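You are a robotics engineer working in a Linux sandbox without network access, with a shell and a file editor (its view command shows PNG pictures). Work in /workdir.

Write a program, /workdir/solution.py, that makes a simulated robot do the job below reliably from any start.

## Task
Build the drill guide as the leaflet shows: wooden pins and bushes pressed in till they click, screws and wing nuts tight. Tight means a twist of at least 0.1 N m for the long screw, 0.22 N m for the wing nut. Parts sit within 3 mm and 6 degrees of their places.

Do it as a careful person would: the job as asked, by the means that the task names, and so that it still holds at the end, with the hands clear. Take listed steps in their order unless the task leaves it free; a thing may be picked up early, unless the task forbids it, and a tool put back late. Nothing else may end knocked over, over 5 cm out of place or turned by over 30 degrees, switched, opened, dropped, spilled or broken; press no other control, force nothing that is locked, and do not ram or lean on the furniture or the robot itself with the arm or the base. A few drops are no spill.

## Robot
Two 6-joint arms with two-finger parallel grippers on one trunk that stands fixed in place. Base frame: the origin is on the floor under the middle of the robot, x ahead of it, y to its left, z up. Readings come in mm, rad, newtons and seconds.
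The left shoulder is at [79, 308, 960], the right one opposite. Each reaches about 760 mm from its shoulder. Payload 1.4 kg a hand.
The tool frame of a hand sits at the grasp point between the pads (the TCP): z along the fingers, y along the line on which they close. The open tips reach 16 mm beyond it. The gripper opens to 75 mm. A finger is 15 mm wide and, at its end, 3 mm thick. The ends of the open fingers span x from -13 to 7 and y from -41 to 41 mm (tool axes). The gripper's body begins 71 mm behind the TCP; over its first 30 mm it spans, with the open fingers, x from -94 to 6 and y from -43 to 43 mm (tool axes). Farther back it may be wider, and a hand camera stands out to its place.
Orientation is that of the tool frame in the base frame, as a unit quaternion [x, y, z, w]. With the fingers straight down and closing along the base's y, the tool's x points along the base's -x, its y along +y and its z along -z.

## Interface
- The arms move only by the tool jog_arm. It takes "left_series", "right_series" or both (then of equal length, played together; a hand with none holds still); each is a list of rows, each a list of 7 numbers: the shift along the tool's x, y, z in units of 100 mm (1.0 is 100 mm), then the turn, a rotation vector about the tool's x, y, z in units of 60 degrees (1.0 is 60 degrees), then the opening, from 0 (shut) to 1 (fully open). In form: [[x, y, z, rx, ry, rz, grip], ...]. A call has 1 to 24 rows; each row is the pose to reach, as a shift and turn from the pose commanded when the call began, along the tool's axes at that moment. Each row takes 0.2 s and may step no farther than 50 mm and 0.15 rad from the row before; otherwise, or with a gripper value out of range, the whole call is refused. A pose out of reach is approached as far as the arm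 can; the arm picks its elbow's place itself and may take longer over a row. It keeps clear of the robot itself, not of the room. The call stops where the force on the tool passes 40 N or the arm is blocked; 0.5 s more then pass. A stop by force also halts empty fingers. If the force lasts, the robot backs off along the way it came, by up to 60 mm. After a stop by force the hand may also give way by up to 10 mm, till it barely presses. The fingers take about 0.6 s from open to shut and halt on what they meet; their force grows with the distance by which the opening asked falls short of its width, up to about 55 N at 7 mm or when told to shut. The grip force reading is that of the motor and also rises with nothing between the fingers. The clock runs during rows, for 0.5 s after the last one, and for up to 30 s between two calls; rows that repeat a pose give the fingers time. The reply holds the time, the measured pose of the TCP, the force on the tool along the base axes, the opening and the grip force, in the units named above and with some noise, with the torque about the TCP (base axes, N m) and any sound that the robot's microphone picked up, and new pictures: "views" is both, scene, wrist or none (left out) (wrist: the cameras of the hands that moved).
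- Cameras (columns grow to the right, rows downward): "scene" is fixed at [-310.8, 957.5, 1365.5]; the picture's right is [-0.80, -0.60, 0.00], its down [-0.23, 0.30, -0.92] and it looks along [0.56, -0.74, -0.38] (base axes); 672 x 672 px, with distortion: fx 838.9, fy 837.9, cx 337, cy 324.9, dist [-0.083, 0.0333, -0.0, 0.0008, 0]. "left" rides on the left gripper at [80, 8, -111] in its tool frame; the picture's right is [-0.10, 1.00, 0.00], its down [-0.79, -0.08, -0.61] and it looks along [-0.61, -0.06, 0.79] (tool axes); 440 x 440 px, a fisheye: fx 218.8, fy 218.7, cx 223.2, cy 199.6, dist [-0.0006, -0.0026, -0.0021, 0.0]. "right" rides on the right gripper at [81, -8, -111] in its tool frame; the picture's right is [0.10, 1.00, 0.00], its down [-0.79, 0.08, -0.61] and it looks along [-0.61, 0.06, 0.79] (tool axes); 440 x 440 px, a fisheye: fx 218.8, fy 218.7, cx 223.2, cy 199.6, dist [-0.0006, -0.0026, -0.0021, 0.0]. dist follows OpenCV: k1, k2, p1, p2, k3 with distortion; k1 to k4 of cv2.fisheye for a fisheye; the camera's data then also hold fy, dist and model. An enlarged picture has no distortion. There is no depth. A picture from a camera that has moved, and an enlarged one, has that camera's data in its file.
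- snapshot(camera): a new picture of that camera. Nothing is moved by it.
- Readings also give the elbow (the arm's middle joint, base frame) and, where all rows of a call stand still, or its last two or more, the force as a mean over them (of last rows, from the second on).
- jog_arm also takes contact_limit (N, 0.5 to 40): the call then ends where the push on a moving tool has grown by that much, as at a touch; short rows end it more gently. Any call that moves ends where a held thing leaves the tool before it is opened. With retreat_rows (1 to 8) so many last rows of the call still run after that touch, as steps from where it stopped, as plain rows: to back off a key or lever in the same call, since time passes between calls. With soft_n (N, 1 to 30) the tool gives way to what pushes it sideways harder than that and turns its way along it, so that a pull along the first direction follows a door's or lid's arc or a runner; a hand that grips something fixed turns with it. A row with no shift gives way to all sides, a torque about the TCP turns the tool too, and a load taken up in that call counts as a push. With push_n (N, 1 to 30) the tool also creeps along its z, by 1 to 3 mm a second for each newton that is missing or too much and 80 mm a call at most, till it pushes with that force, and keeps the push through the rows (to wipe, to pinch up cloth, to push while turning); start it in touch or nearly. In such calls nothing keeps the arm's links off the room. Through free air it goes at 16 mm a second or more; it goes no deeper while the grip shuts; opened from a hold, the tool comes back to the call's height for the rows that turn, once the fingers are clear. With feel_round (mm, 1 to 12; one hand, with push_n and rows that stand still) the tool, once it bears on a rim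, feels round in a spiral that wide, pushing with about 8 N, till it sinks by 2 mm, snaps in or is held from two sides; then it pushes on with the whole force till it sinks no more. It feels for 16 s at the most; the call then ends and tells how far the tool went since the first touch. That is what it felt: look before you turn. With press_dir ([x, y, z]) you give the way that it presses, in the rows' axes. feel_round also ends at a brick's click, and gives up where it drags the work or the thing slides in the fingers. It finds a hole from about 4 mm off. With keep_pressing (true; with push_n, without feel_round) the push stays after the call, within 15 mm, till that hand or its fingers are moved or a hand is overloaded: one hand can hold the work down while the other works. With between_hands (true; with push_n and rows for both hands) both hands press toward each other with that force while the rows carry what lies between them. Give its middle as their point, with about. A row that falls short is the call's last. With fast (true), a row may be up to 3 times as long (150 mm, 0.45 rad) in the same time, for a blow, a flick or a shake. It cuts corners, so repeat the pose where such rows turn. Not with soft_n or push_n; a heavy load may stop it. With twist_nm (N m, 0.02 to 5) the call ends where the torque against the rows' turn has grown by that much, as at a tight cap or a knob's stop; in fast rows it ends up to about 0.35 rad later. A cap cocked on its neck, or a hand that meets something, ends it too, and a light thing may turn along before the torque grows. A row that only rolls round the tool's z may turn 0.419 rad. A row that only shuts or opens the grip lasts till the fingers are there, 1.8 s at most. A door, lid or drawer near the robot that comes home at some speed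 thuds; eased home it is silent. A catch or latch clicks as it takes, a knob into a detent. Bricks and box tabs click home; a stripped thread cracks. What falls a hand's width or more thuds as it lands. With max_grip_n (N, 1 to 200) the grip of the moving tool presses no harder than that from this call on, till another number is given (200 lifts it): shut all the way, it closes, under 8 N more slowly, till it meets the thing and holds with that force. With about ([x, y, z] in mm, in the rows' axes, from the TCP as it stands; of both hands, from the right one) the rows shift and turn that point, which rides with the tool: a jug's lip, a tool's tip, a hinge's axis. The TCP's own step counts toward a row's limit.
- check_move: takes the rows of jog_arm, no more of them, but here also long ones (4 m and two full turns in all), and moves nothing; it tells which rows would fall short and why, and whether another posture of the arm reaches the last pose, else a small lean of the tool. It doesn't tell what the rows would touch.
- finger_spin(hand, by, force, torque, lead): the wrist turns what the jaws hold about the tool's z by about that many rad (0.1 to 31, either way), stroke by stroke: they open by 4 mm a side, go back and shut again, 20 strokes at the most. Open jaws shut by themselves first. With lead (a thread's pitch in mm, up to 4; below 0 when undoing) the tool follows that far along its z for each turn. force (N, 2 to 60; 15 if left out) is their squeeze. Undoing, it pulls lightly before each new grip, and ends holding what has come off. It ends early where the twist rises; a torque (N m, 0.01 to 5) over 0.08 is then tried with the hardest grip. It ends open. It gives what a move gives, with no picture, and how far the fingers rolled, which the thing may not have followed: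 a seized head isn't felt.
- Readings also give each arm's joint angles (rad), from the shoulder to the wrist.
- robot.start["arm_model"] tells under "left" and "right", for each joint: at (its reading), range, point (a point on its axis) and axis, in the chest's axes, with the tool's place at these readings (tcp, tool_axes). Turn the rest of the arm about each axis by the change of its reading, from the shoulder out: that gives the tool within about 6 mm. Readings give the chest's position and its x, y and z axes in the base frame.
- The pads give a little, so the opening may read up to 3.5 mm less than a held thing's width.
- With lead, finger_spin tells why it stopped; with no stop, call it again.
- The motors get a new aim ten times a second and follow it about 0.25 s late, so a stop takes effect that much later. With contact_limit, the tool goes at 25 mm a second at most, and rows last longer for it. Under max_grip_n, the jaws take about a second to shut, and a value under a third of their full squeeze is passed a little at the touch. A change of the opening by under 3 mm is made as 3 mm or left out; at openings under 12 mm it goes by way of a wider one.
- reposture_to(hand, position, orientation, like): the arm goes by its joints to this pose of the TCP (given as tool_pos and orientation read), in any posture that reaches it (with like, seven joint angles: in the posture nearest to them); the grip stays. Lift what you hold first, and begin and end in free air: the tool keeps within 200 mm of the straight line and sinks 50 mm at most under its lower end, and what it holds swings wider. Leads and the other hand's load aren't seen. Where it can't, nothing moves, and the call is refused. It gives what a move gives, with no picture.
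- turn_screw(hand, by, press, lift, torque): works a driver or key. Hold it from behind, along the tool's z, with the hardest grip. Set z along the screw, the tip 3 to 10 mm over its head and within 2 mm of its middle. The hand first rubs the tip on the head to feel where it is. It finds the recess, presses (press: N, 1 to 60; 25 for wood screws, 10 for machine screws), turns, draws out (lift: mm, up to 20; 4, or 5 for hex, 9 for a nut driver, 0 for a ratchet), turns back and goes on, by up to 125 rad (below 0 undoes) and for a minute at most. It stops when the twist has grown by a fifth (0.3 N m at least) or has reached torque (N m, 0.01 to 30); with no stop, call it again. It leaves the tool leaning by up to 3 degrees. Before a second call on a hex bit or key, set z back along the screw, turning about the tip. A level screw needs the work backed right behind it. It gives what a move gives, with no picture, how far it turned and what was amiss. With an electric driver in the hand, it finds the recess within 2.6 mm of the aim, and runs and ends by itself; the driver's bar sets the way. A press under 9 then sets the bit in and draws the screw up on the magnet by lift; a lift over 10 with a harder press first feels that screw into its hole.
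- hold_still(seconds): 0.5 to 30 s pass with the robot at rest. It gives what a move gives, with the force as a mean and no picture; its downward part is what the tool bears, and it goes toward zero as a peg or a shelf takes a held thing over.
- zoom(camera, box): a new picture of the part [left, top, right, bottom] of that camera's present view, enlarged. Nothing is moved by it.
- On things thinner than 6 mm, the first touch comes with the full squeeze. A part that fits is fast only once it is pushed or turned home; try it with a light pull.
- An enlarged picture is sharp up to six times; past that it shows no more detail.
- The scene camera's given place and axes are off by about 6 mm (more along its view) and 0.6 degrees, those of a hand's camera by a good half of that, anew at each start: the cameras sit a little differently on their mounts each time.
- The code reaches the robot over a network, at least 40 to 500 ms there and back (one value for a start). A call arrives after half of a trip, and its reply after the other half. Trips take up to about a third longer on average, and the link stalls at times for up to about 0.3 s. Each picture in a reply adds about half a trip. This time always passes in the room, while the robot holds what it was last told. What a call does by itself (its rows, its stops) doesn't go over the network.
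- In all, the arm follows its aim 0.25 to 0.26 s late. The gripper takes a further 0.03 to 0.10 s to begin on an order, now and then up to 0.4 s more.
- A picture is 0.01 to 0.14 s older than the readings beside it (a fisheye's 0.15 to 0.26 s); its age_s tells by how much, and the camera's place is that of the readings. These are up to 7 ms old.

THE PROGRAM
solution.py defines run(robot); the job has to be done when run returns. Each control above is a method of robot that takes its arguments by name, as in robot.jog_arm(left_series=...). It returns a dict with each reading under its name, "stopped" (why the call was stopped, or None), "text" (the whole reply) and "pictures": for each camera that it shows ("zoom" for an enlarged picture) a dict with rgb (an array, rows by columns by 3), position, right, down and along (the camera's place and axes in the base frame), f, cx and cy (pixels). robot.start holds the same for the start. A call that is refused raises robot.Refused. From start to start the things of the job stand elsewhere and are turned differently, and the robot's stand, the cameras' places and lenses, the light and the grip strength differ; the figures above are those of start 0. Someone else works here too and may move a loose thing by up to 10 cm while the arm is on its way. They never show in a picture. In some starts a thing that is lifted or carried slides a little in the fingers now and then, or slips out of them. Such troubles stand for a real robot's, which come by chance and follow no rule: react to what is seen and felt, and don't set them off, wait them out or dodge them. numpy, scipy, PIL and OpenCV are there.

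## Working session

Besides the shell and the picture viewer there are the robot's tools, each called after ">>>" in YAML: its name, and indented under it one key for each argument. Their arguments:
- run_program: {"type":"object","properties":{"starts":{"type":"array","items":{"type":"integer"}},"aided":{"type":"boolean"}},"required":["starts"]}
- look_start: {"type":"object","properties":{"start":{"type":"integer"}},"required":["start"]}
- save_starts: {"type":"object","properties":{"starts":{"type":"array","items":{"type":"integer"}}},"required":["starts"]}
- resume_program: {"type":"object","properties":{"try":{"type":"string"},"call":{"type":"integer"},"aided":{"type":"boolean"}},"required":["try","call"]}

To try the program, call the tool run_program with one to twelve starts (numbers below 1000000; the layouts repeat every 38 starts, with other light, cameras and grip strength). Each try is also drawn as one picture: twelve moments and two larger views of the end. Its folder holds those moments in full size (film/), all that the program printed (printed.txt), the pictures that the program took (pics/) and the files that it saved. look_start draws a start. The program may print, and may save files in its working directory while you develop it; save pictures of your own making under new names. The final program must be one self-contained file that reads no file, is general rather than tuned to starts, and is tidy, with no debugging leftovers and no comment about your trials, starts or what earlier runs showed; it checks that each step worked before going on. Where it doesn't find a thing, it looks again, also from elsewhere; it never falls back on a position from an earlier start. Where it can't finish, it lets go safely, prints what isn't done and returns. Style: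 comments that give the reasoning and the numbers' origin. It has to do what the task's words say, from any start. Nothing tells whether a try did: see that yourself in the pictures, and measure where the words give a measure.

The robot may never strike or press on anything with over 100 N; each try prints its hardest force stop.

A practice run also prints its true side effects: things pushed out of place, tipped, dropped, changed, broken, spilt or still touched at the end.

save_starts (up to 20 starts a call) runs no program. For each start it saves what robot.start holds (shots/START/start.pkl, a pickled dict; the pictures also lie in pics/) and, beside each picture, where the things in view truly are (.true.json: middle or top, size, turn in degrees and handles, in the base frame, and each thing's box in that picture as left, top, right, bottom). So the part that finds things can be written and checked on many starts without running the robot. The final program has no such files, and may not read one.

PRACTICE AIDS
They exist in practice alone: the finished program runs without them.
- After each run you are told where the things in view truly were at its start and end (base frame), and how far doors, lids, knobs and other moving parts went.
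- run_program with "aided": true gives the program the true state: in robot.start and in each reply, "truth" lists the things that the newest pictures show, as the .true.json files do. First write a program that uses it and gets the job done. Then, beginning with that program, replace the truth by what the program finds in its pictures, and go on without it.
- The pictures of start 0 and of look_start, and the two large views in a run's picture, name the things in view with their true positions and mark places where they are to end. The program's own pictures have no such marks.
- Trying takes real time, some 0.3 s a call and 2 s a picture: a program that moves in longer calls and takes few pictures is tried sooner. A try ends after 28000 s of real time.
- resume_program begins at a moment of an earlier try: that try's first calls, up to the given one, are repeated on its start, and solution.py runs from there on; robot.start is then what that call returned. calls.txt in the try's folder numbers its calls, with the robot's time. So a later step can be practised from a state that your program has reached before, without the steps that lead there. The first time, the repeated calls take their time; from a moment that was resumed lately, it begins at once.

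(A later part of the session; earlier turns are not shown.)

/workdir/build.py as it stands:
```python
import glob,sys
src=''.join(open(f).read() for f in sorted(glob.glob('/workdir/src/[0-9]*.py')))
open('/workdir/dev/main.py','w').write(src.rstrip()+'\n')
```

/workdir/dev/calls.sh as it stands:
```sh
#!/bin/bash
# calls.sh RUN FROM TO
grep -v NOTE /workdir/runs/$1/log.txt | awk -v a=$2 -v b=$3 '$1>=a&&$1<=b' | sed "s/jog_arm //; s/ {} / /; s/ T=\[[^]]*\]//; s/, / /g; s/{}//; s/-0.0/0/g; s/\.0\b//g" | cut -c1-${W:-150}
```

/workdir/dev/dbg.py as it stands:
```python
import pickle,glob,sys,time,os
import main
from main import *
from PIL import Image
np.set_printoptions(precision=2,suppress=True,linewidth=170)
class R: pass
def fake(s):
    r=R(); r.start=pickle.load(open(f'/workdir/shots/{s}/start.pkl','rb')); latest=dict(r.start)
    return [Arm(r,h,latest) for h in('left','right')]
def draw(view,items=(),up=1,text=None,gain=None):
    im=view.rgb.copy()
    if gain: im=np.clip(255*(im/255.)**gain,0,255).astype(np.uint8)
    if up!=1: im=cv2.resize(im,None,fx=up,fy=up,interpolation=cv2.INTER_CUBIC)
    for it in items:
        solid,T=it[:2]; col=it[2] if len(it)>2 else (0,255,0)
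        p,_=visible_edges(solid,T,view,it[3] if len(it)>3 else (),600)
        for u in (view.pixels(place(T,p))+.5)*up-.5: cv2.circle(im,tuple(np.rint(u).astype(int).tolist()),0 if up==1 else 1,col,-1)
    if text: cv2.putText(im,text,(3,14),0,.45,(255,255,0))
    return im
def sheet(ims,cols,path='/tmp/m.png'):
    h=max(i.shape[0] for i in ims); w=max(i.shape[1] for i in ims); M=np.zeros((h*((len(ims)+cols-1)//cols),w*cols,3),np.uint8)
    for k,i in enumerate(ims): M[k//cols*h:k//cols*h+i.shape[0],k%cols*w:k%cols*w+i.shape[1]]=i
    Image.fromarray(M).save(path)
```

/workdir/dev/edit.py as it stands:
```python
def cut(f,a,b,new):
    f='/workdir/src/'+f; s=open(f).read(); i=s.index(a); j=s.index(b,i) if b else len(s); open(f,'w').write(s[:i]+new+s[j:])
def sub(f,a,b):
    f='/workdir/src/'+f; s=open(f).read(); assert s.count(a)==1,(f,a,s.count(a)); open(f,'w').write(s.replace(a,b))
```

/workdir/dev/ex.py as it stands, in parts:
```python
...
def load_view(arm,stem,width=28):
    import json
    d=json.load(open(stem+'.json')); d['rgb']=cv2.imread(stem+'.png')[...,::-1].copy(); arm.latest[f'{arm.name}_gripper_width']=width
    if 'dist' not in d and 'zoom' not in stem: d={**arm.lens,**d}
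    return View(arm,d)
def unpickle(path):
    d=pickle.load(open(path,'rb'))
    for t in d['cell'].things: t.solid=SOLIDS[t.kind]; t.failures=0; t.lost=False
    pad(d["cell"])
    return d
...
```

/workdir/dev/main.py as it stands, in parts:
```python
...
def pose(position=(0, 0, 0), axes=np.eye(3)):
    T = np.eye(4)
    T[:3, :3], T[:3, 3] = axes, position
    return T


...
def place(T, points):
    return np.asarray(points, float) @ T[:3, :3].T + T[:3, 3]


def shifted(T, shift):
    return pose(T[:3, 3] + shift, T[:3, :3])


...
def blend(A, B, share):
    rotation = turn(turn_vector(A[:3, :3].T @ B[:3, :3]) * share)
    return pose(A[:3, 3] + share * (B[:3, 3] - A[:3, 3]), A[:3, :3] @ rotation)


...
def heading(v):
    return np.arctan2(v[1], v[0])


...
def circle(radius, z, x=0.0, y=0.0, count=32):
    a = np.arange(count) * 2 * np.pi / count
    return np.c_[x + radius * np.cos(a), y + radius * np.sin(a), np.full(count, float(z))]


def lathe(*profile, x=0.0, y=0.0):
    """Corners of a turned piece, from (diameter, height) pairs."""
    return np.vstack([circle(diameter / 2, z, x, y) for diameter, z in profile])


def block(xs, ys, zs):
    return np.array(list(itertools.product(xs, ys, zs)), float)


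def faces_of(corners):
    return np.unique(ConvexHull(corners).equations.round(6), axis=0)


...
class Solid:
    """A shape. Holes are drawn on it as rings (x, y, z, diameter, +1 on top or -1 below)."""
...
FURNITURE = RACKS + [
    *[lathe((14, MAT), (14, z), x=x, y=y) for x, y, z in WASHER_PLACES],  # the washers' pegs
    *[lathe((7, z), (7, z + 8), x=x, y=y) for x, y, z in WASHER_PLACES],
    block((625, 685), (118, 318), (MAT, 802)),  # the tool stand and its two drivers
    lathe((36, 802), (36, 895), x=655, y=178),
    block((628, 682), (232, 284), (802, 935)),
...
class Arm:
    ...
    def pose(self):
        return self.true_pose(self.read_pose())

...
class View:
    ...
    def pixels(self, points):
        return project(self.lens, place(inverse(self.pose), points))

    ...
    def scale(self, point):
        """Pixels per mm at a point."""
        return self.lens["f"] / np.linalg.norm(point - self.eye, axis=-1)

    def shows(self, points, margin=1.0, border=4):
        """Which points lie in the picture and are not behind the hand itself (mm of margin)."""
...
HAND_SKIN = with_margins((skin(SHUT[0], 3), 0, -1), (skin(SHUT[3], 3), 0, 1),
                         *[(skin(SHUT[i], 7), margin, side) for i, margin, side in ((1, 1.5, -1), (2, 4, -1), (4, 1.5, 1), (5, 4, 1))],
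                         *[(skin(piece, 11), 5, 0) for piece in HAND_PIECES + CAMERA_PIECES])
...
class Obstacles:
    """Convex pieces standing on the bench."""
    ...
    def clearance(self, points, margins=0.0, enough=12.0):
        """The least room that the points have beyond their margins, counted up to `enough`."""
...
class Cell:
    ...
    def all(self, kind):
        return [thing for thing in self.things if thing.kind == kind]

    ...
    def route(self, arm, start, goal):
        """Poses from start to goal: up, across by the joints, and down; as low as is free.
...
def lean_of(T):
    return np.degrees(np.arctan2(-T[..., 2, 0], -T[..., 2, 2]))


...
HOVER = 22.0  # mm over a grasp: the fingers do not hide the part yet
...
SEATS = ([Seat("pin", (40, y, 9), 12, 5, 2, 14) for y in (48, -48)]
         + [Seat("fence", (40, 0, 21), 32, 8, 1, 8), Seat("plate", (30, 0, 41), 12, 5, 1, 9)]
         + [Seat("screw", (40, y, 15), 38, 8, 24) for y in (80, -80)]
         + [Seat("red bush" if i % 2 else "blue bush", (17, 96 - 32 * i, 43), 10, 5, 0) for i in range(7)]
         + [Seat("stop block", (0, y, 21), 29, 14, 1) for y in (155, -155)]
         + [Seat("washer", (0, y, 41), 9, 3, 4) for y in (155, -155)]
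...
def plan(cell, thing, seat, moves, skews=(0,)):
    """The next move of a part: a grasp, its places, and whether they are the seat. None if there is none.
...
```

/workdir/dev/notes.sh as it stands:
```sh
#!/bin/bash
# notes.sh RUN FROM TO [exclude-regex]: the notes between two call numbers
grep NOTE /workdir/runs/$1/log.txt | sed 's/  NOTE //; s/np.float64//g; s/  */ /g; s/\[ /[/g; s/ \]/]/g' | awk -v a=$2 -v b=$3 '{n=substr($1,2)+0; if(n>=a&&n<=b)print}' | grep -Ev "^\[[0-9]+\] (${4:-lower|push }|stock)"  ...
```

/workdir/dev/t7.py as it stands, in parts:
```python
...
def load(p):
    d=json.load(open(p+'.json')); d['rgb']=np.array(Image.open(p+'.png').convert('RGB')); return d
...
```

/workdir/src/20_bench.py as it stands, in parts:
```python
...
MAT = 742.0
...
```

View /tmp/m.png

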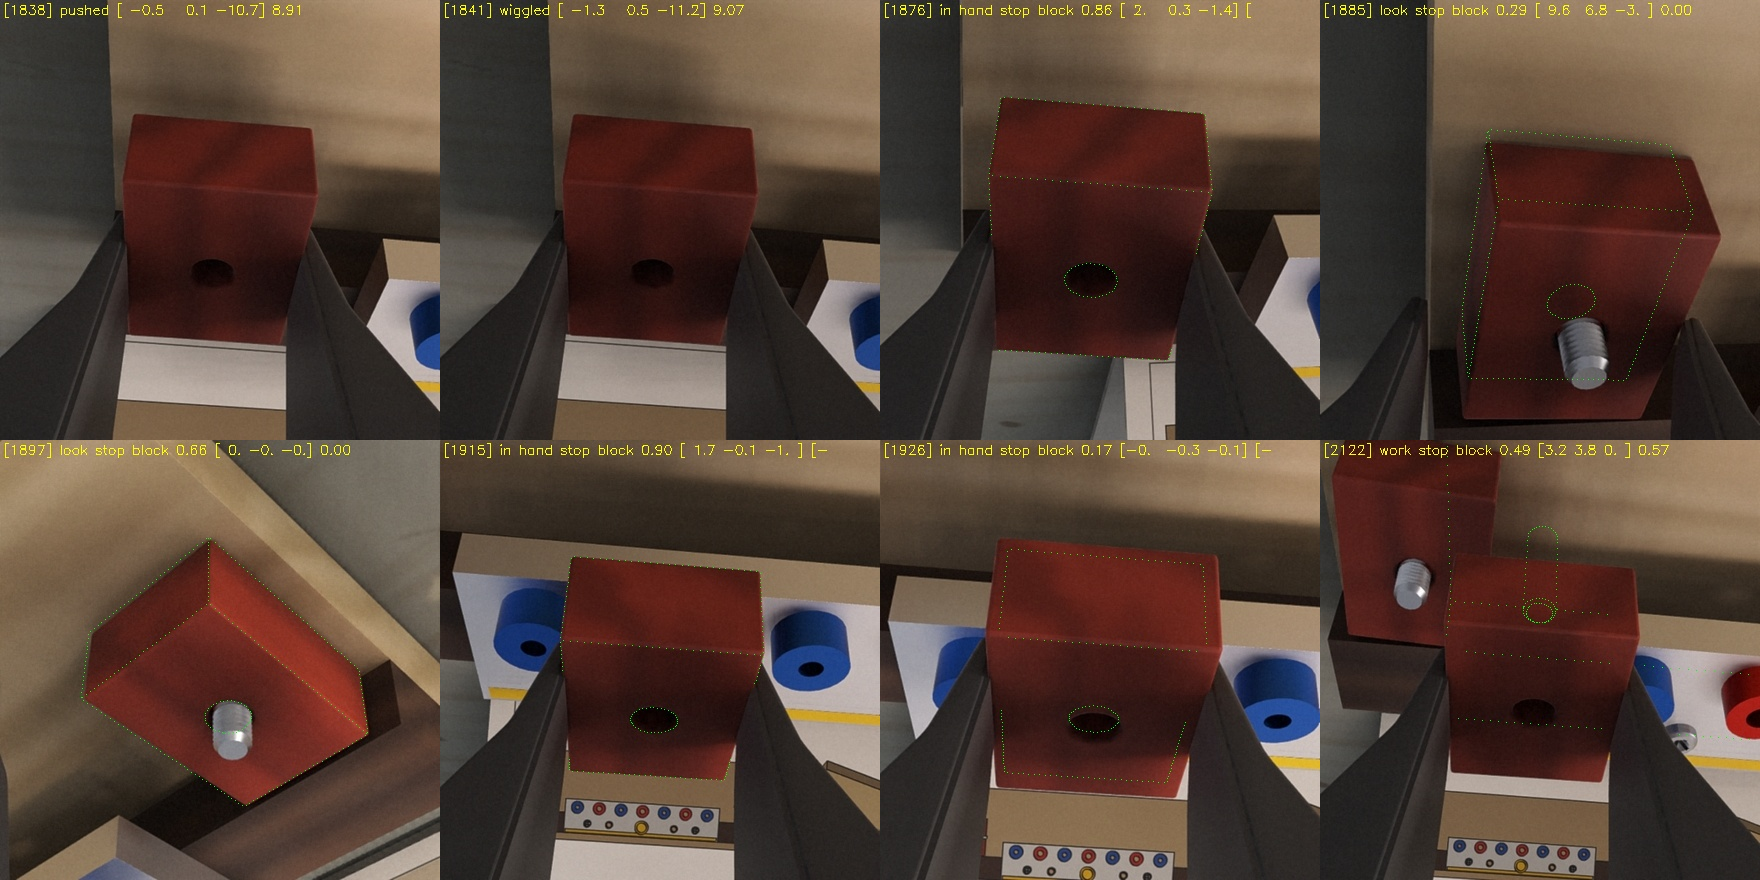

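```bash
cd /workdir; dev/notes.sh 072_start4 606 892 'lower|push |work|in hand|hop|look|plan|grip' | cut -c1-100 | awk 'NR<=12 || NR%2==0'; dev/calls.sh 072_start4 618 632 | cut -c1-140
```

```text
[606] high screw 0.59 [-0. 0. -1.8] #104
[611] high screw 0.80 [0.3 -0.4 5.3] #106
[623] stroke 0 9.40 20 [-2.8 -6.7 0.9] 0.00 False
[628] stroke 150.00 9.50 8 [6.6 -1.5 -0.4] -0.30 True
[634] stroke 210.00 9.40 5 [5.7 1.3 -0.4] 0.90 True
[640] stroke 247.50 9.20 4 [4.8 3.6 -0.4] 0.70 True
[645] high screw 0.80 [-0.4 0.2 3.7] #108
[645] TROUBLE the screw is not home
[647] high screw 0.76 [-0.3 0.1 3.] #110
[649] high screw 0.79 [-1.4 0.5 2.4] #112
[661] stroke 0 9.40 20 [2.4 2. 0.5] 0.40 False
[665] stroke 150.00 9.40 20 [0.9 -0.6 -0.3] 0.00 False
[673] stroke 450.00 9.40 20 [1.8 1.2 -0.4] 0.00 False
[681] stroke 750.00 9.40 20 [1.3 -0.1 0.2] 0.50 False
[689] stroke 1050.00 9.40 20 [2. 0.6 -0.2] 0.70 False
[698] stroke 1350.00 9.20 20 [2. 1.9 -0.3] -0.20 False
[710] stroke 1590.00 9.40 1 [0.6 0.2 -0.] 0.30 True
[721] high screw 0.84 [-0.7 0.2 -0.3] #114
[767] felt 4.02 2.60
[791] high screw 0.88 [-0.4 -0.2 1.9] #126
[804] stroke 0 9.50 21 [0.2 -1.1 -0.5] -0.40 False
[812] stroke 315.00 9.40 21 [1.3 -0.9 -0.2] 3.80 False
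[820] stroke 630.00 9.50 21 [2.7 -1.9 -0.4] 0.30 False
[828] stroke 945.00 9.50 21 [2.9 -1.4 -0.5] 2.20 False
[836] stroke 1260.00 9.40 21 [4.3 -2.5 -0.2] 1.80 False
[844] stroke 1575.00 0.00 21 [-2.3 8.9 0.2] 1.90 False
[852] stroke 1890.00 0.00 21 [-2.2 9.4 -0.1] -1.00 False
[860] stroke 2205.00 0.00 21 [-2.2 8. -0.3] 0.70 False
[868] stroke 2520.00 9.50 21 [2.7 -2.7 0.3] 0.40 False
[876] stroke 2835.00 0.00 21 [-1.6 9.2 -0.5] -0.90 False
[884] stroke 3150.00 0.00 21 [-1.8 8.8 0.] 0.20 False
[889] high screw 0.81 [-0.5 0.6 -0.3] #130
618 l n=2 [1.2 0.5 2.7 -0.1 0.1 0.1 20] -> t=933.7 p=[515.4 10.9 818.8] F=[3.1 -1.9 -0.3] w=20.2/0 {"left joints allow a turn about the tool
619 l n=2 [1.4 -0.3 2.7 0.1 0.1 0 20] -> t=934.7 p=[514.8 11.9 817.3] F=[4 -3.1 1.7] w=20.2/0.1 {"left joints allow a turn about the tool's 
620 l n=2 [1.6 -1.1 2.7 0.3 0.1 -0.1 20] -> t=935.6 p=[514.5 11.4 817] F=[1.6 -1.1 1.4] w=20.2/0 {"left joints allow a turn about the tool's
621 l n=2 [1.2 -1 2.8 0.2 0.1 -0.1 20] -> t=936.6 p=[515.6 11 816.8] F=[4.5 -2.9 2.3] w=20.2/0.3 {"left joints allow a turn about the tool's
622 l n=3 [0 0 0 0 0 0 0] -> t=938 p=[515.1 11.6 816.9] F=[3.5 -1.6 2.9] w=9.4/58.7 {"left joints allow a turn about the tool's z of": [0 -0
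623 l n=20 [-4.6 9.2 -2.7 41.1 3.8 144.3 0] {'twist_nm': 0.1} -> t=945 p=[510 10.9 818.1] F=[-4.5 1.5 0] w=9.4/58.6 {"left joints allow a tu
624 l n=3 [0 0 0 0 0 0 20] -> t=946.4 p=[509.4 13.5 817.3] F=[4 -2.7 0.4] w=20.4/0.1 {"left joints allow a turn about the tool's z of": [0.6
625 l n=23 [-6.9 4.3 1.7 -41.2 -3.1 -144.2 20] -> t=951.6 p=[517.1 10 818.3] F=[-3.7 3.1 0.5] w=20.4/0.1 {"left joints allow a turn about th
626 l n=3 [0 0 0 0 0 0 0] -> t=952.9 p=[516 13.6 817.6] F=[-5.9 3.5 1.6] w=9.5/59 {"left joints allow a turn about the tool's z of": [0 -0.5
627 l n=20 [-3.8 7.3 1.1 41.2 3.1 144.2 0] {'twist_nm': 0.1} -> t=956.8 p=[519.1 9.4 817.7] F=[-1.4 0.7 -0.5] w=0/40.3 {'stopped': 'stopped 
628 reposture_to l n=0  {'hand': 'left' 'position': [519.1 9.4 817.7] 'orientation': [0.105 0.98 036 0.166] 'like': [0.562 1.08 0 0.831 0.89
629 l n=6 [7.9 1.5 -1.3 6.7 2.2 22.4 0] -> t=959.4 p=[517.5 8.9 817.9] F=[0.7 0.3 0.4] w=0/40.3 {"left joints allow a turn about the tool's 
630 l n=3 [0 0 0 0 0 0 20] -> t=960.7 p=[517.2 9.6 817.6] F=[4.2 -2.4 0.4] w=20.1/0.1 {"left joints allow a turn about the tool's z of": [1.
631 l n=13 [-4.3 -0.3 1.6 -22.7 -1.6 -79.2 20] -> t=963.9 p=[516.2 10.8 817.1] F=[3.8 -1 1.3] w=20.1/0.2 {"left joints allow a turn about th
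632 l n=3 [0 0 0 0 0 0 0] -> t=965.3 p=[514.5 12.6 816.9] F=[-2.9 3.3 0.5] w=9.4/59.1 {"left joints allow a turn about the tool's z of": [0 
```

```bash
cd /workdir; cat src/20_bench.py | sed -n 44,70p; python - <<'E'
import json,glob
off={0:(0,0),1:(-100,0),2:(100,-50),3:(0,100),4:(-100,50),5:(0,100),6:(-100,0),7:(0,-50),8:(0,50),9:(0,-50),10:(-50,-50),11:(-50,100),12:(50,100),13:(100,100),14:(50,0),15:(-100,50),16:(50,0),17:(-50,50),18:(50,100),19:(-100,100)}
for s in (0,4,17,14,10,6):
    seen={}
    for f in glob.glob(f'shots/{s}/pics/*.true.json')+glob.glob(f'shots/{s}/*.true.json'):
        d=json.load(open(f))
        for t in (d if isinstance(d,list) else d.get('things',d)):
            if 'driver' in t['name']: seen[t['name']]=t
    for k,t in seen.items():
        m=t.get('middle') or t.get('top'); print(s,k,[round(m[0]-off[s][0]),round(m[1]-off[s][1]),round(m[2])],t.get('size'),t.get('turn'))
E
grep -v NOTE runs/072_start17/log.txt | grep -E "F=\[[^]]*[1-9][0-9]\.[0-9]" | awk '$1>300' | cut -c1-150 | head -20
```

```text
    "index pin": Solid([lathe((6.4, 0), (8, 0.8), (8, 10)), lathe((12, 10), (12, 24)),
                        lathe((20, 24), (20, 37), (12, 41))]),
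}

WEIGHTS = {"fence": 1.5, "plate": 3.0}  # N; the other parts are too light to make the arm sag

PIN_PLACES = [(525, 246, MAT), (525, 288, MAT)]
WASHER_PLACES = [(475, -362, 752), (475, -422, 752)]
SUPPORTS = [block((312, 1000), (-570, 1200), (690, TABLE)), block(MAT_X, MAT_Y, (TABLE, MAT))]
RACKS = [block((391, 419), (148, 308), (MAT, 756)), block((446, 474), (168, 288), (MAT, 756)),
         block((511, 539), (100, 308), (MAT, 758))]
FURNITURE = RACKS + [
    *[lathe((14, MAT), (14, z), x=x, y=y) for x, y, z in WASHER_PLACES],  # the washers' pegs
    *[lathe((7, z), (7, z + 8), x=x, y=y) for x, y, z in WASHER_PLACES],
    block((625, 685), (118, 318), (MAT, 802)),  # the tool stand and its two drivers
    lathe((36, 802), (36, 895), x=655, y=178),
    block((628, 682), (232, 284), (802, 935)),
    np.vstack([block((665, 900), (-325, 100), (MAT,)), block((770, 900), (-325, 100), (1030,))]),  # the leaflet
    block((560, 657), (343, 454), (TABLE, 752)),  # the tray and the other kit behind it
    block((680, 900), (330, 480), (TABLE, 900)),
    block((-200, 1000), (-800, -595), (0, 1500)),  # the wall
]
RACK_SHAPES = Solid(RACKS, spacing=10)
BENCH = Solid(RACKS + [block(MAT_X, MAT_Y, (TABLE, MAT))] + [lathe((24, z), (24, z + 2), x=x, y=y) for x, y, z in WASHER_PLACES],
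              rings(RACK_HOLES), 4)


312 jog_arm r n=14 [-11.9, -96.1, -35.4, 0.1, 0.3, -0.0, 0.0] {} -> t=605.0 p=[500.2, -61.1, 832.5] F=[-10.8, -3.4, -1.8] T=[0.01, -0.09, 0.03] w=29.5
322 jog_arm r n=2 [1.2, -0.1, 2.8, 0.1, -0.1, -0.1, 0.0] {} -> t=618.8 p=[547.6, -63.3, 810.1] F=[11.0, 4.3, -0.7] T=[-0.04, 0.09, -0.04] w=29.5/54.5 
331 jog_arm r n=2 [7.2, 5.5, 5.9, -1.1, 1.0, 0.7, 0.0] {} -> t=630.3 p=[546.8, -63.2, 785.3] F=[-12.9, -4.4, 1.3] T=[0.17, -0.03, -0.06] w=29.5/54.6 {
```

```bash
cd /workdir; ls shots/0 shots/0/pics | head -20; python - <<'E'
import json,glob
f=glob.glob('shots/17/**/*scene*.true.json',recursive=True)[0]
d=json.load(open(f)); print(type(d)); 
L=d if isinstance(d,list) else d.get('things')
for t in L:
    if 'driver' in json.dumps(t): print(json.dumps(t)[:400])
E
tail -30 runs/072_start17/printed.txt | cut -c1-200 | tail -12
```

```text
shots/0:
pics
start.pkl

shots/0/pics:
000_left.json
000_left.png
000_left.true.json
000_right.json
000_right.png
000_right.true.json
000_scene.json
000_scene.png
000_scene.true.json
<class 'dict'>
[338] TROUBLE the plate is not where it was seen
[428] TROUBLE the plate is nowhere to be seen
[500] TROUBLE no plate is to be seen
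[573] TROUBLE no plate is to be seen
[646] TROUBLE no plate is to be seen
[719] TROUBLE the plate is not where it was seen
[835] TROUBLE the plate could not be taken
[915] TROUBLE the plate is not where it was seen
[1127] TROUBLE the plate could not be taken
[1270] TROUBLE the plate could not be taken
[1271] SAY Not done: plate, screw, screw, blue bush, red bush, blue bush, red bush, blue bush, red bush, blue bush, stop block, stop block, washer, washer, wing nut, wing nut, index pin.
[1271] END t=2510 cpu=134
```

View /workdir/runs/072_start17/film.png

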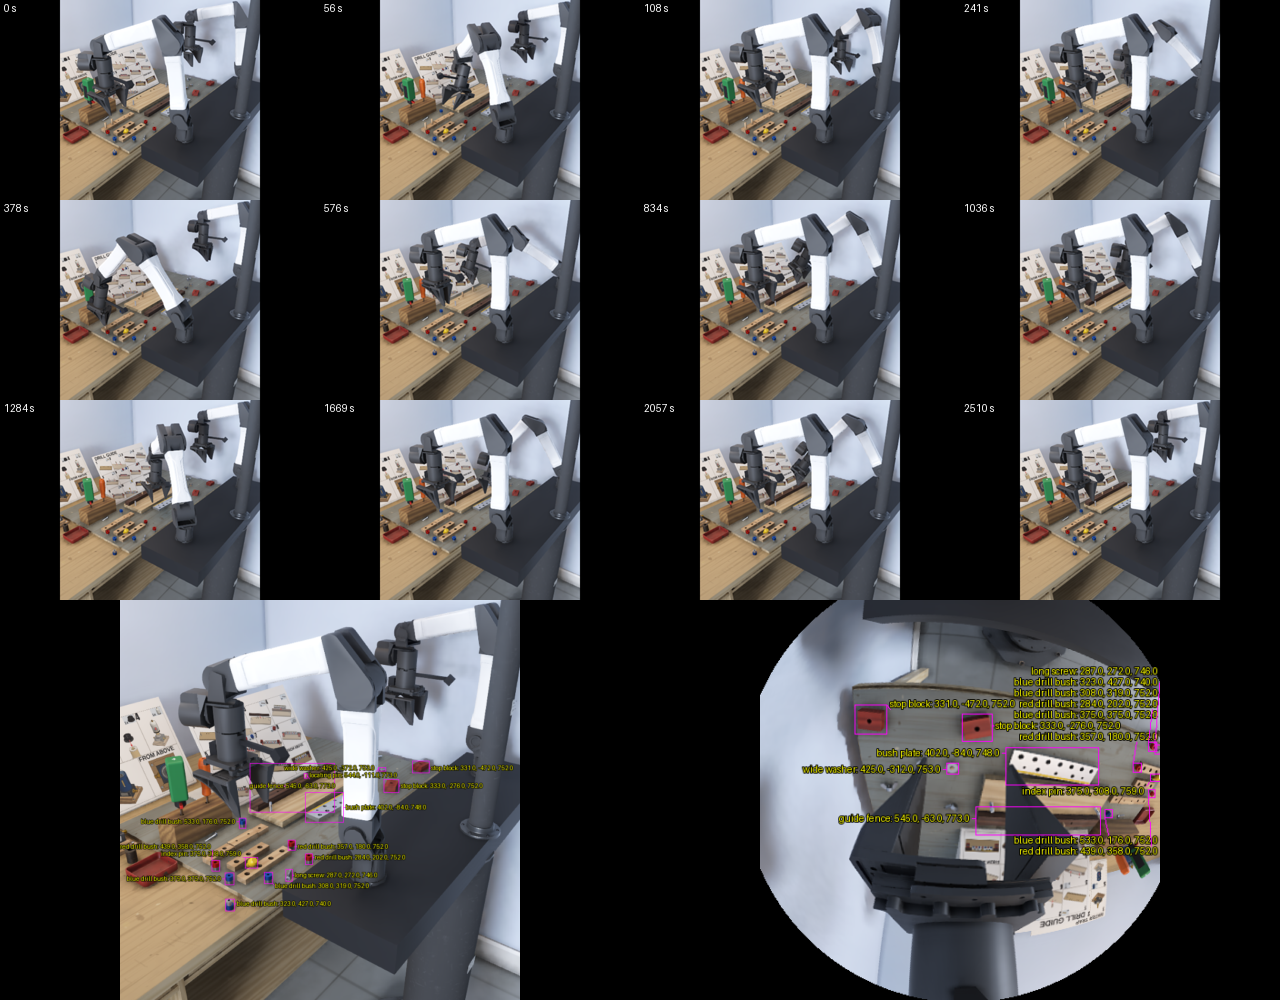

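```bash
cd /workdir; ls runs/072_start17/film; python - <<'E'
import cv2,glob,numpy as np
fs=sorted(glob.glob('runs/072_start17/film/*'))
ims=[cv2.imread(f) for f in fs]
print([i.shape for i in ims][:3])
sel=[ims[i] for i in (0,3,4,5,8,11)]
h,w=sel[0].shape[:2]
out=[cv2.resize(i[int(.28*h):int(.72*h),0:int(.36*w)],(300,366),interpolation=cv2.INTER_CUBIC) for i in sel]
cv2.imwrite('/tmp/m.png',np.hstack(out))
E
dev/notes.sh 072_start17 160 200 'lower|push ' | cut -c1-120; dev/calls.sh 072_start17 161 164;dev/calls.sh 072_start17 173 191
```

```text
00_0s.png
01_56s.png
02_108s.png
03_241s.png
04_378s.png
05_576s.png
06_834s.png
07_1036s.png
08_1284s.png
09_1669s.png
10_2057s.png
11_2510s.png
[(400, 640, 3), (400, 640, 3), (400, 640, 3)]
[160] work pin 0.83 [0. -1.8 0.] -0.46 #12
[160] high pin 0.82 [0.1 -0.2 -0.] #13
[160] DONE 0 pin t=349 cpu=80
[160] plan pin [525. 288. 764.] 0 [(4.8, 'l', 39, True), (2.8, 'l', 15, False)]
[163] look pin 0.55 [0.3 1.1 0.] 0.00 #14
[173] grip 8.60 10 [-0.9 0.3 -0.4] [0.6 -0.1 0.8]
[177] in hand pin 0.92 [-0.8 -0.5 1.8] [-0.1 -0.1 -0.] #15
[185] plan pin [517.6 -37.8 785.8] 0 [(0.1, 'r', 15, True)]
[190] look pin 0.93 [-0.5 -0.6 -0.] 0.00 #16
[196] grip 9.00 10 [0.6 0.6 -0.6] [-0.5 -0.2 -0.4]
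[200] in hand pin 0.95 [0.2 0.2 -0.4] [-0.2 0.2 -0.1] #17
[200] work pin 0.93 [1. -1.2 0.] -0.53 #18
161 l n=24 [105.8 247.3 -142.9 -15.1 9.9 -31.6 20] -> t=358.5 p=[517.6 263.7 892.8] F=[9.5 -4.2 1.5] w=20.5/0.1 {"left joints allow a turn about the t
162 l n=13 [61.9 66.8 65.7 -3.5 2.7 -9.1 20] -> t=362 p=[474.7 337.6 814.1] F=[0.3 -1.1 1.2] w=20.5/0 {"left joints allow a turn about the tool's z of
163 zoom l
164 l n=6 [4.8 0.6 17.4 0 0 0 20] -> t=364.8 p=[475.6 338.9 796.2] F=[-0.5 -0.7 1] w=20.5/0.1 {"left joints allow a turn about the tool's z of": [2.26
173 l n=3 [0 0 0 0 0 0 0] -> t=377.9 p=[474 339.7 788.8] F=[-3 -0.5 0.3] w=8.6/41.5 {"left joints allow a turn about the tool's z of": [2.269 -1.92]}
174 l n=9 [-9.4 -0.1 -27.2 0.1 -0.2 0.1 0] -> t=380.5 p=[472.1 339.6 811.5] F=[0.1 -0.2 -1.7] w=8.6/41.5 {"left joints allow a turn about the tool's z
175 l n=24 [97.6 -310.8 -46.3 -1.5 0.1 -15 0] -> t=386.3 p=[456.8 12.5 825] F=[4.1 -4.2 -0.1] w=8.6/42.2 {"left joints allow a turn about the tool's z
176 l n=3 [-4.6 -11.5 1.5 0 0 0 0] -> t=387.7 p=[465.7 4.1 825] F=[-3 3.3 0.2] w=8.6/41.8 {"left joints allow a turn about the tool's z of": [3.316 -0
177 zoom l
178 l n=6 [1.3 0.2 7.8 -0.1 0.1 0 0] -> t=390.5 p=[467 4 819.8] F=[-0.5 0.6 0.9] w=8.6/41.8 {"left joints allow a turn about the tool's z of": [3.316 
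179 l n=2 [0.8 0.3 2.9 0 0 0 0] -> t=391.8 p=[466.9 4.1 816.5] F=[-0.3 0.9 1.3] w=8.6/42.1 {"left joints allow a turn about the tool's z of": [3.316 -
180 l n=2 [0.8 0.2 2.9 0 0 0 0] -> t=393 p=[466.8 4.2 813.4] F=[-0.3 1.1 -0.1] w=8.6/42 {"left joints allow a turn about the tool's z of": [3.316 -0.8
181 l n=2 [0.8 0.1 2.9 0 0 0 0] -> t=394.3 p=[467.6 3.5 811.8] F=[0 -0.3 1.4] w=8.6/42 {"left joints allow a turn about the tool's z of": [3.316 -0.87
182 l n=2 [1.1 0.7 2.8 -0.1 0 0.1 0] -> t=395.6 p=[467.7 3.8 811.6] F=[1.8 -1.7 3.5] w=8.6/42.2 {"left joints allow a turn about the tool's z of": [3.
183 l n=3 [-3 -2.1 -7.6 0.6 -0.1 0 0] -> t=397 p=[467.9 4.4 812.1] F=[2.9 -1.4 -0.4] w=8.6/41.5 {"left joints allow a turn about the tool's z of": [3.
184 l n=3 [0 0 0 0 0 0 22] -> t=398.7 p=[467.8 4.4 812.1] F=[-0.5 -0.3 1.1] w=21.6/0 {"left joints allow a turn about the tool's z of": [3.316 -0.873]
185 l n=7 [-6.1 0.1 -18.1 0 0 -0.1 22] -> t=401 p=[466.4 5.9 825.6] F=[-1.6 0.6 -1.9] w=21.6/0.1 {"left joints allow a turn about the tool's z of": [3
186 l n=24 [-115.5 300.7 -110.5 -3.2 11.7 21.7 22] -> t=406.8 p=[382.6 306.5 959.8] F=[8.5 -2.8 2.2] w=21.6/0 {"left joints allow a turn about the too
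187 l n=12 [82.9 90.9 -15.6 3.4 3.1 9.3 22] -> t=410.1 p=[283.6 380.8 977.3] F=[1.2 -0.4 -0.1] w=21.6/0 {"left joints allow a turn about the tool's z 
188 r n=24 [-189.6 222.9 96 -7.2 -10.6 -57.7 20] -> t=415.8 p=[464.5 -79.5 888] F=[-7.8 -3.5 -0.9] w=20.2/0 {"right joints allow a turn about the tool
189 r n=9 [-68.8 42.5 69.3 -2.4 -3.6 -16.9 20] -> t=418.5 p=[468.8 14.7 835.9] F=[-3.6 -1.9 -0.5] w=20.2/0.1 {"right joints allow a turn about the too
190 zoom r
191 r n=6 [5.6 0.5 17.2 -0.3 -0.3 0.1 20] -> t=421.4 p=[468.3 14.8 818.7] F=[1.1 1.4 1.4] w=20.2/0.1 {"right joints allow a turn about the tool's z of
```

View /tmp/m.png

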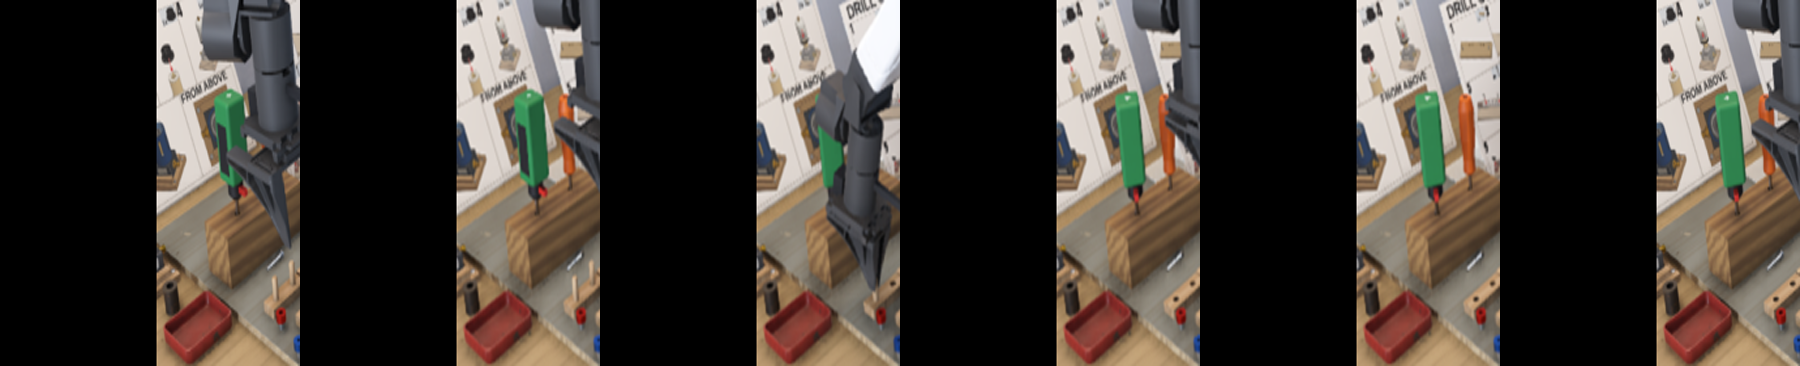

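```bash
cd /workdir; cat > /tmp/a.py <<'E'
import sys; sys.path.insert(0,'/workdir/dev')
from ex import *
import glob
d=unpickle('/workdir/runs/072_start17/s0.pk'); cell=d['cell']; arm=cell.left
main.note=lambda *a:None
fs=sorted(glob.glob('/workdir/runs/072_start17/pics/*_left.json'),key=lambda s:int(os.path.basename(s).split('_')[0]))
S=Solid(FURNITURE[7:10],spacing=3)
c=np.array([655,258,880.])
vs=[load_view(arm,f[:-5],75) for f in fs[1:24]]
vs=sorted(vs,key=lambda v:-v.shows(c+circle(30,0,count=6)+Z*30).sum()*v.scale(c))[:3]
ims=[]
for v in vs:
    p=v.pixels(c[None])[0].astype(int); print(v.eye)
    big=cv2.resize(v.rgb,None,fx=4,fy=4,interpolation=cv2.INTER_CUBIC)
    for q in v.pixels(S.samples[:,:3]): cv2.circle(big,tuple(np.int32(q*4+1.5)),1,(255,0,255),-1)
    x,y=np.clip(p*4-300,0,1760-600); ims.append(big[y:y+600,x:x+600])
cv2.imwrite('/tmp/m.png',np.hstack(ims)[...,::-1])
thing=[t for t in cell.all('pin') if not t.seat][0]
g=plan(cell,thing,SEATS[1],0)[0]; arm.opening=g.opening
poses,lack=cell.route(arm,arm.pose(),shifted(g.pose,HOVER*Z))
ob=Obstacles([]); ob.pieces=[(faces_of(FURNITURE[9]),FURNITURE[9])]; ob.low,ob.high=FURNITURE[9].min(0)[None],FURNITURE[9].max(0)[None]
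for A,B in zip(poses,poses[1:]):
    r=[]
    for s in (0,.33,.66):
        T=blend(A,B,s); r.append(ob.clearance(place(T,HAND_SKIN[:,:3]),enough=60))
    if min(r)<60: print(A[:3,3],round(lean_of(A)),round(np.degrees(heading(-A[:3,0]))),np.array(r))
E
OMP_NUM_THREADS=1 python /tmp/a.py
```

```text
[415.5 321.9 852.9]
[339.4 196.7 969.8]
[269.3 242.6 844.8]
[600.2 120.8 892. ] 21 -8 [60.  56.7 52.7]
[597.1 136.7 892.1] 20 -6 [47.8 43.6 39.7]
[593.3 152.3 892. ] 20 -4 [34.4 30.1 30.1]
[588.8 167.6 891.9] 19 -2 [30.  29.9 29.4]
[583.7 182.5 891.6] 19 -1 [25.  21.1 19.9]
[578.  197.2 891.3] 18 1 [15.  11.7 11.5]
[571.7 211.4 890.8] 18 3 [12.5 12.1 11.9]
[564.8 225.2 890.3] 17 5 [12.2 13.5 14.1]
[557.4 238.6 889.7] 17 7 [13.9 15.1 16.6]
[549.4 251.5 888.9] 16 9 [17.4 17.  17.5]
[540.9 264.  888.1] 16 11 [19.3 18.8 19.9]
[531.9 275.9 887.2] 15 13 [21.7 21.9 22.1]
[522.4 287.3 886.1] 15 15 [22.3 22.3 22.3]
[522.5 287.3 873.4] 15 15 [22.2 22.2 20.8]
[522.5 287.3 860.7] 15 15 [20.8 20.8 20.8]
[522.5 287.3 847.9] 15 15 [20.8 20.8 20.8]
[522.5 287.3 835.2] 15 15 [20.8 20.8 20.8]
[522.5 287.3 822.4] 15 15 [20.8 20.8 20.8]
```

View /tmp/m.png

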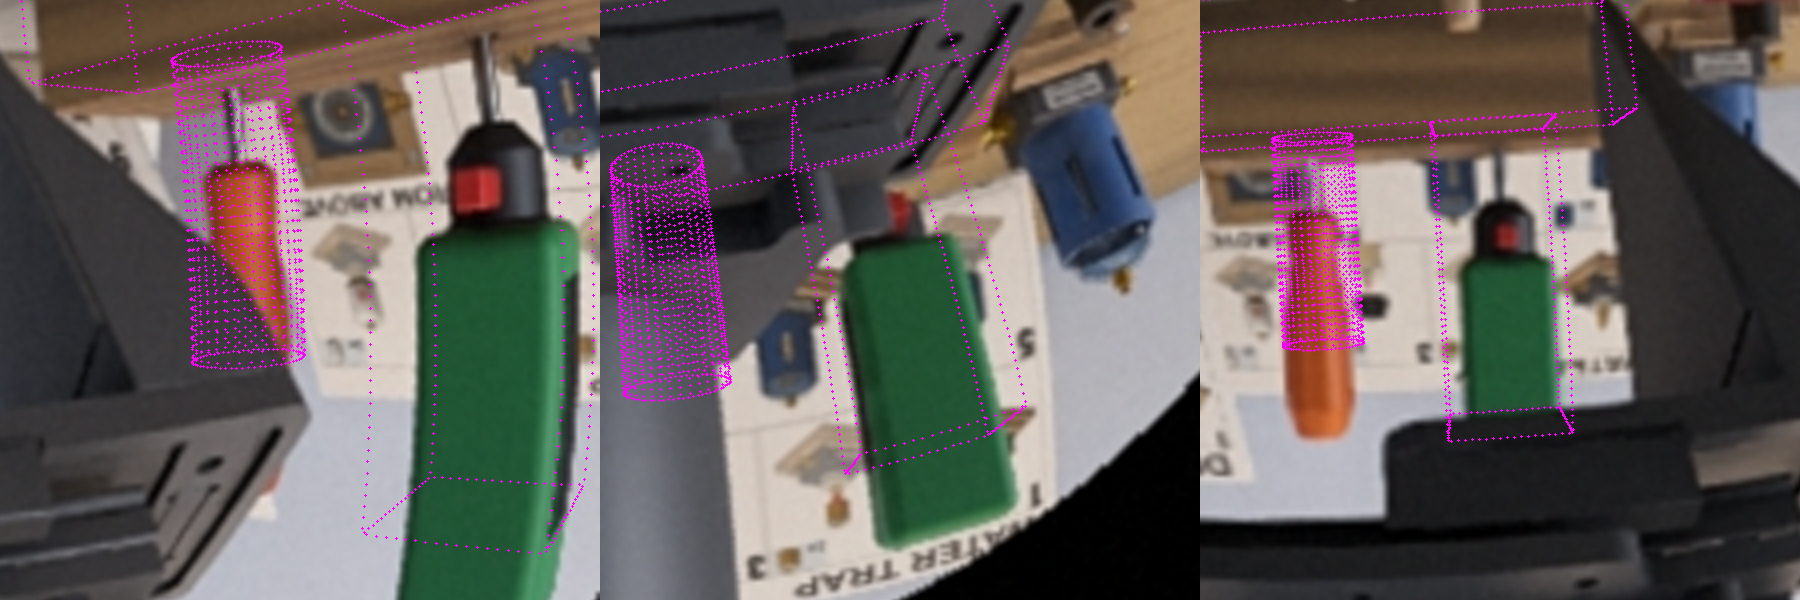

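```bash
cd /workdir; python - <<'E'
import sys; sys.path.insert(0,'dev')
from edit import *
sub('20_bench.py','''    block((625, 685), (118, 318), (MAT, 802)),  # the tool stand and its two drivers
    lathe((36, 802), (36, 895), x=655, y=178),
    block((628, 682), (232, 284), (802, 935)),''','''    block((625, 685), (118, 318), (MAT, 812)),  # the tool stand and its two drivers, which turn at a touch
    lathe((44, 812), (44, 955), x=655, y=178),
    lathe((68, 812), (68, 1005), x=655, y=260),''')
E
python build.py; cat > /tmp/a.py <<'E'
import sys; sys.path.insert(0,'/workdir/dev')
from ex import *
import glob
main.note=lambda *a:None
ims=[]
S=Solid(FURNITURE[7:],spacing=8)
def edges(piece):
    from scipy.spatial import ConvexHull
    s=Solid([piece],spacing=5); return s.samples[::(1 if len(piece)<20 else 9),:3]
P=np.vstack([edges(p) for p in FURNITURE[7:-1]])
for run,picks in ((17,(1,)),(2,(1,)),(5,(1,))):
    d=unpickle(f'/workdir/runs/072_start{run}/s-1.pk'); cell=d['cell']; arm=cell.left
    fs=sorted(glob.glob(f'/workdir/runs/072_start{run}/pics/*_left.json'),key=lambda s:int(os.path.basename(s).split('_')[0]))
    vs=[load_view(arm,f[:-5],75) for f in fs[0:20]]
    c=np.array([680,200,900.])
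    vs=sorted(vs,key=lambda v:-v.shows(c+block((0,),(-150,-50,0,100,200),(-80,0,100))).sum())[:2]
    for v in vs:
        big=cv2.resize(v.rgb,None,fx=3,fy=3,interpolation=cv2.INTER_CUBIC)
        for q in v.pixels(P[v.shows(P,None)]): cv2.circle(big,tuple(np.int32(q*3+1)),1,(255,0,255),-1)
        p=v.pixels(c[None])[0].astype(int); x,y=np.clip(p*3-300,0,1320-600); ims.append(big[y:y+600,x:x+600][::-1,::-1])
cv2.imwrite('/tmp/m.png',np.vstack([np.hstack(ims[0::2]),np.hstack(ims[1::2])])[...,::-1])
E
OMP_NUM_THREADS=1 python /tmp/a.py
```

```text
(no output)
```

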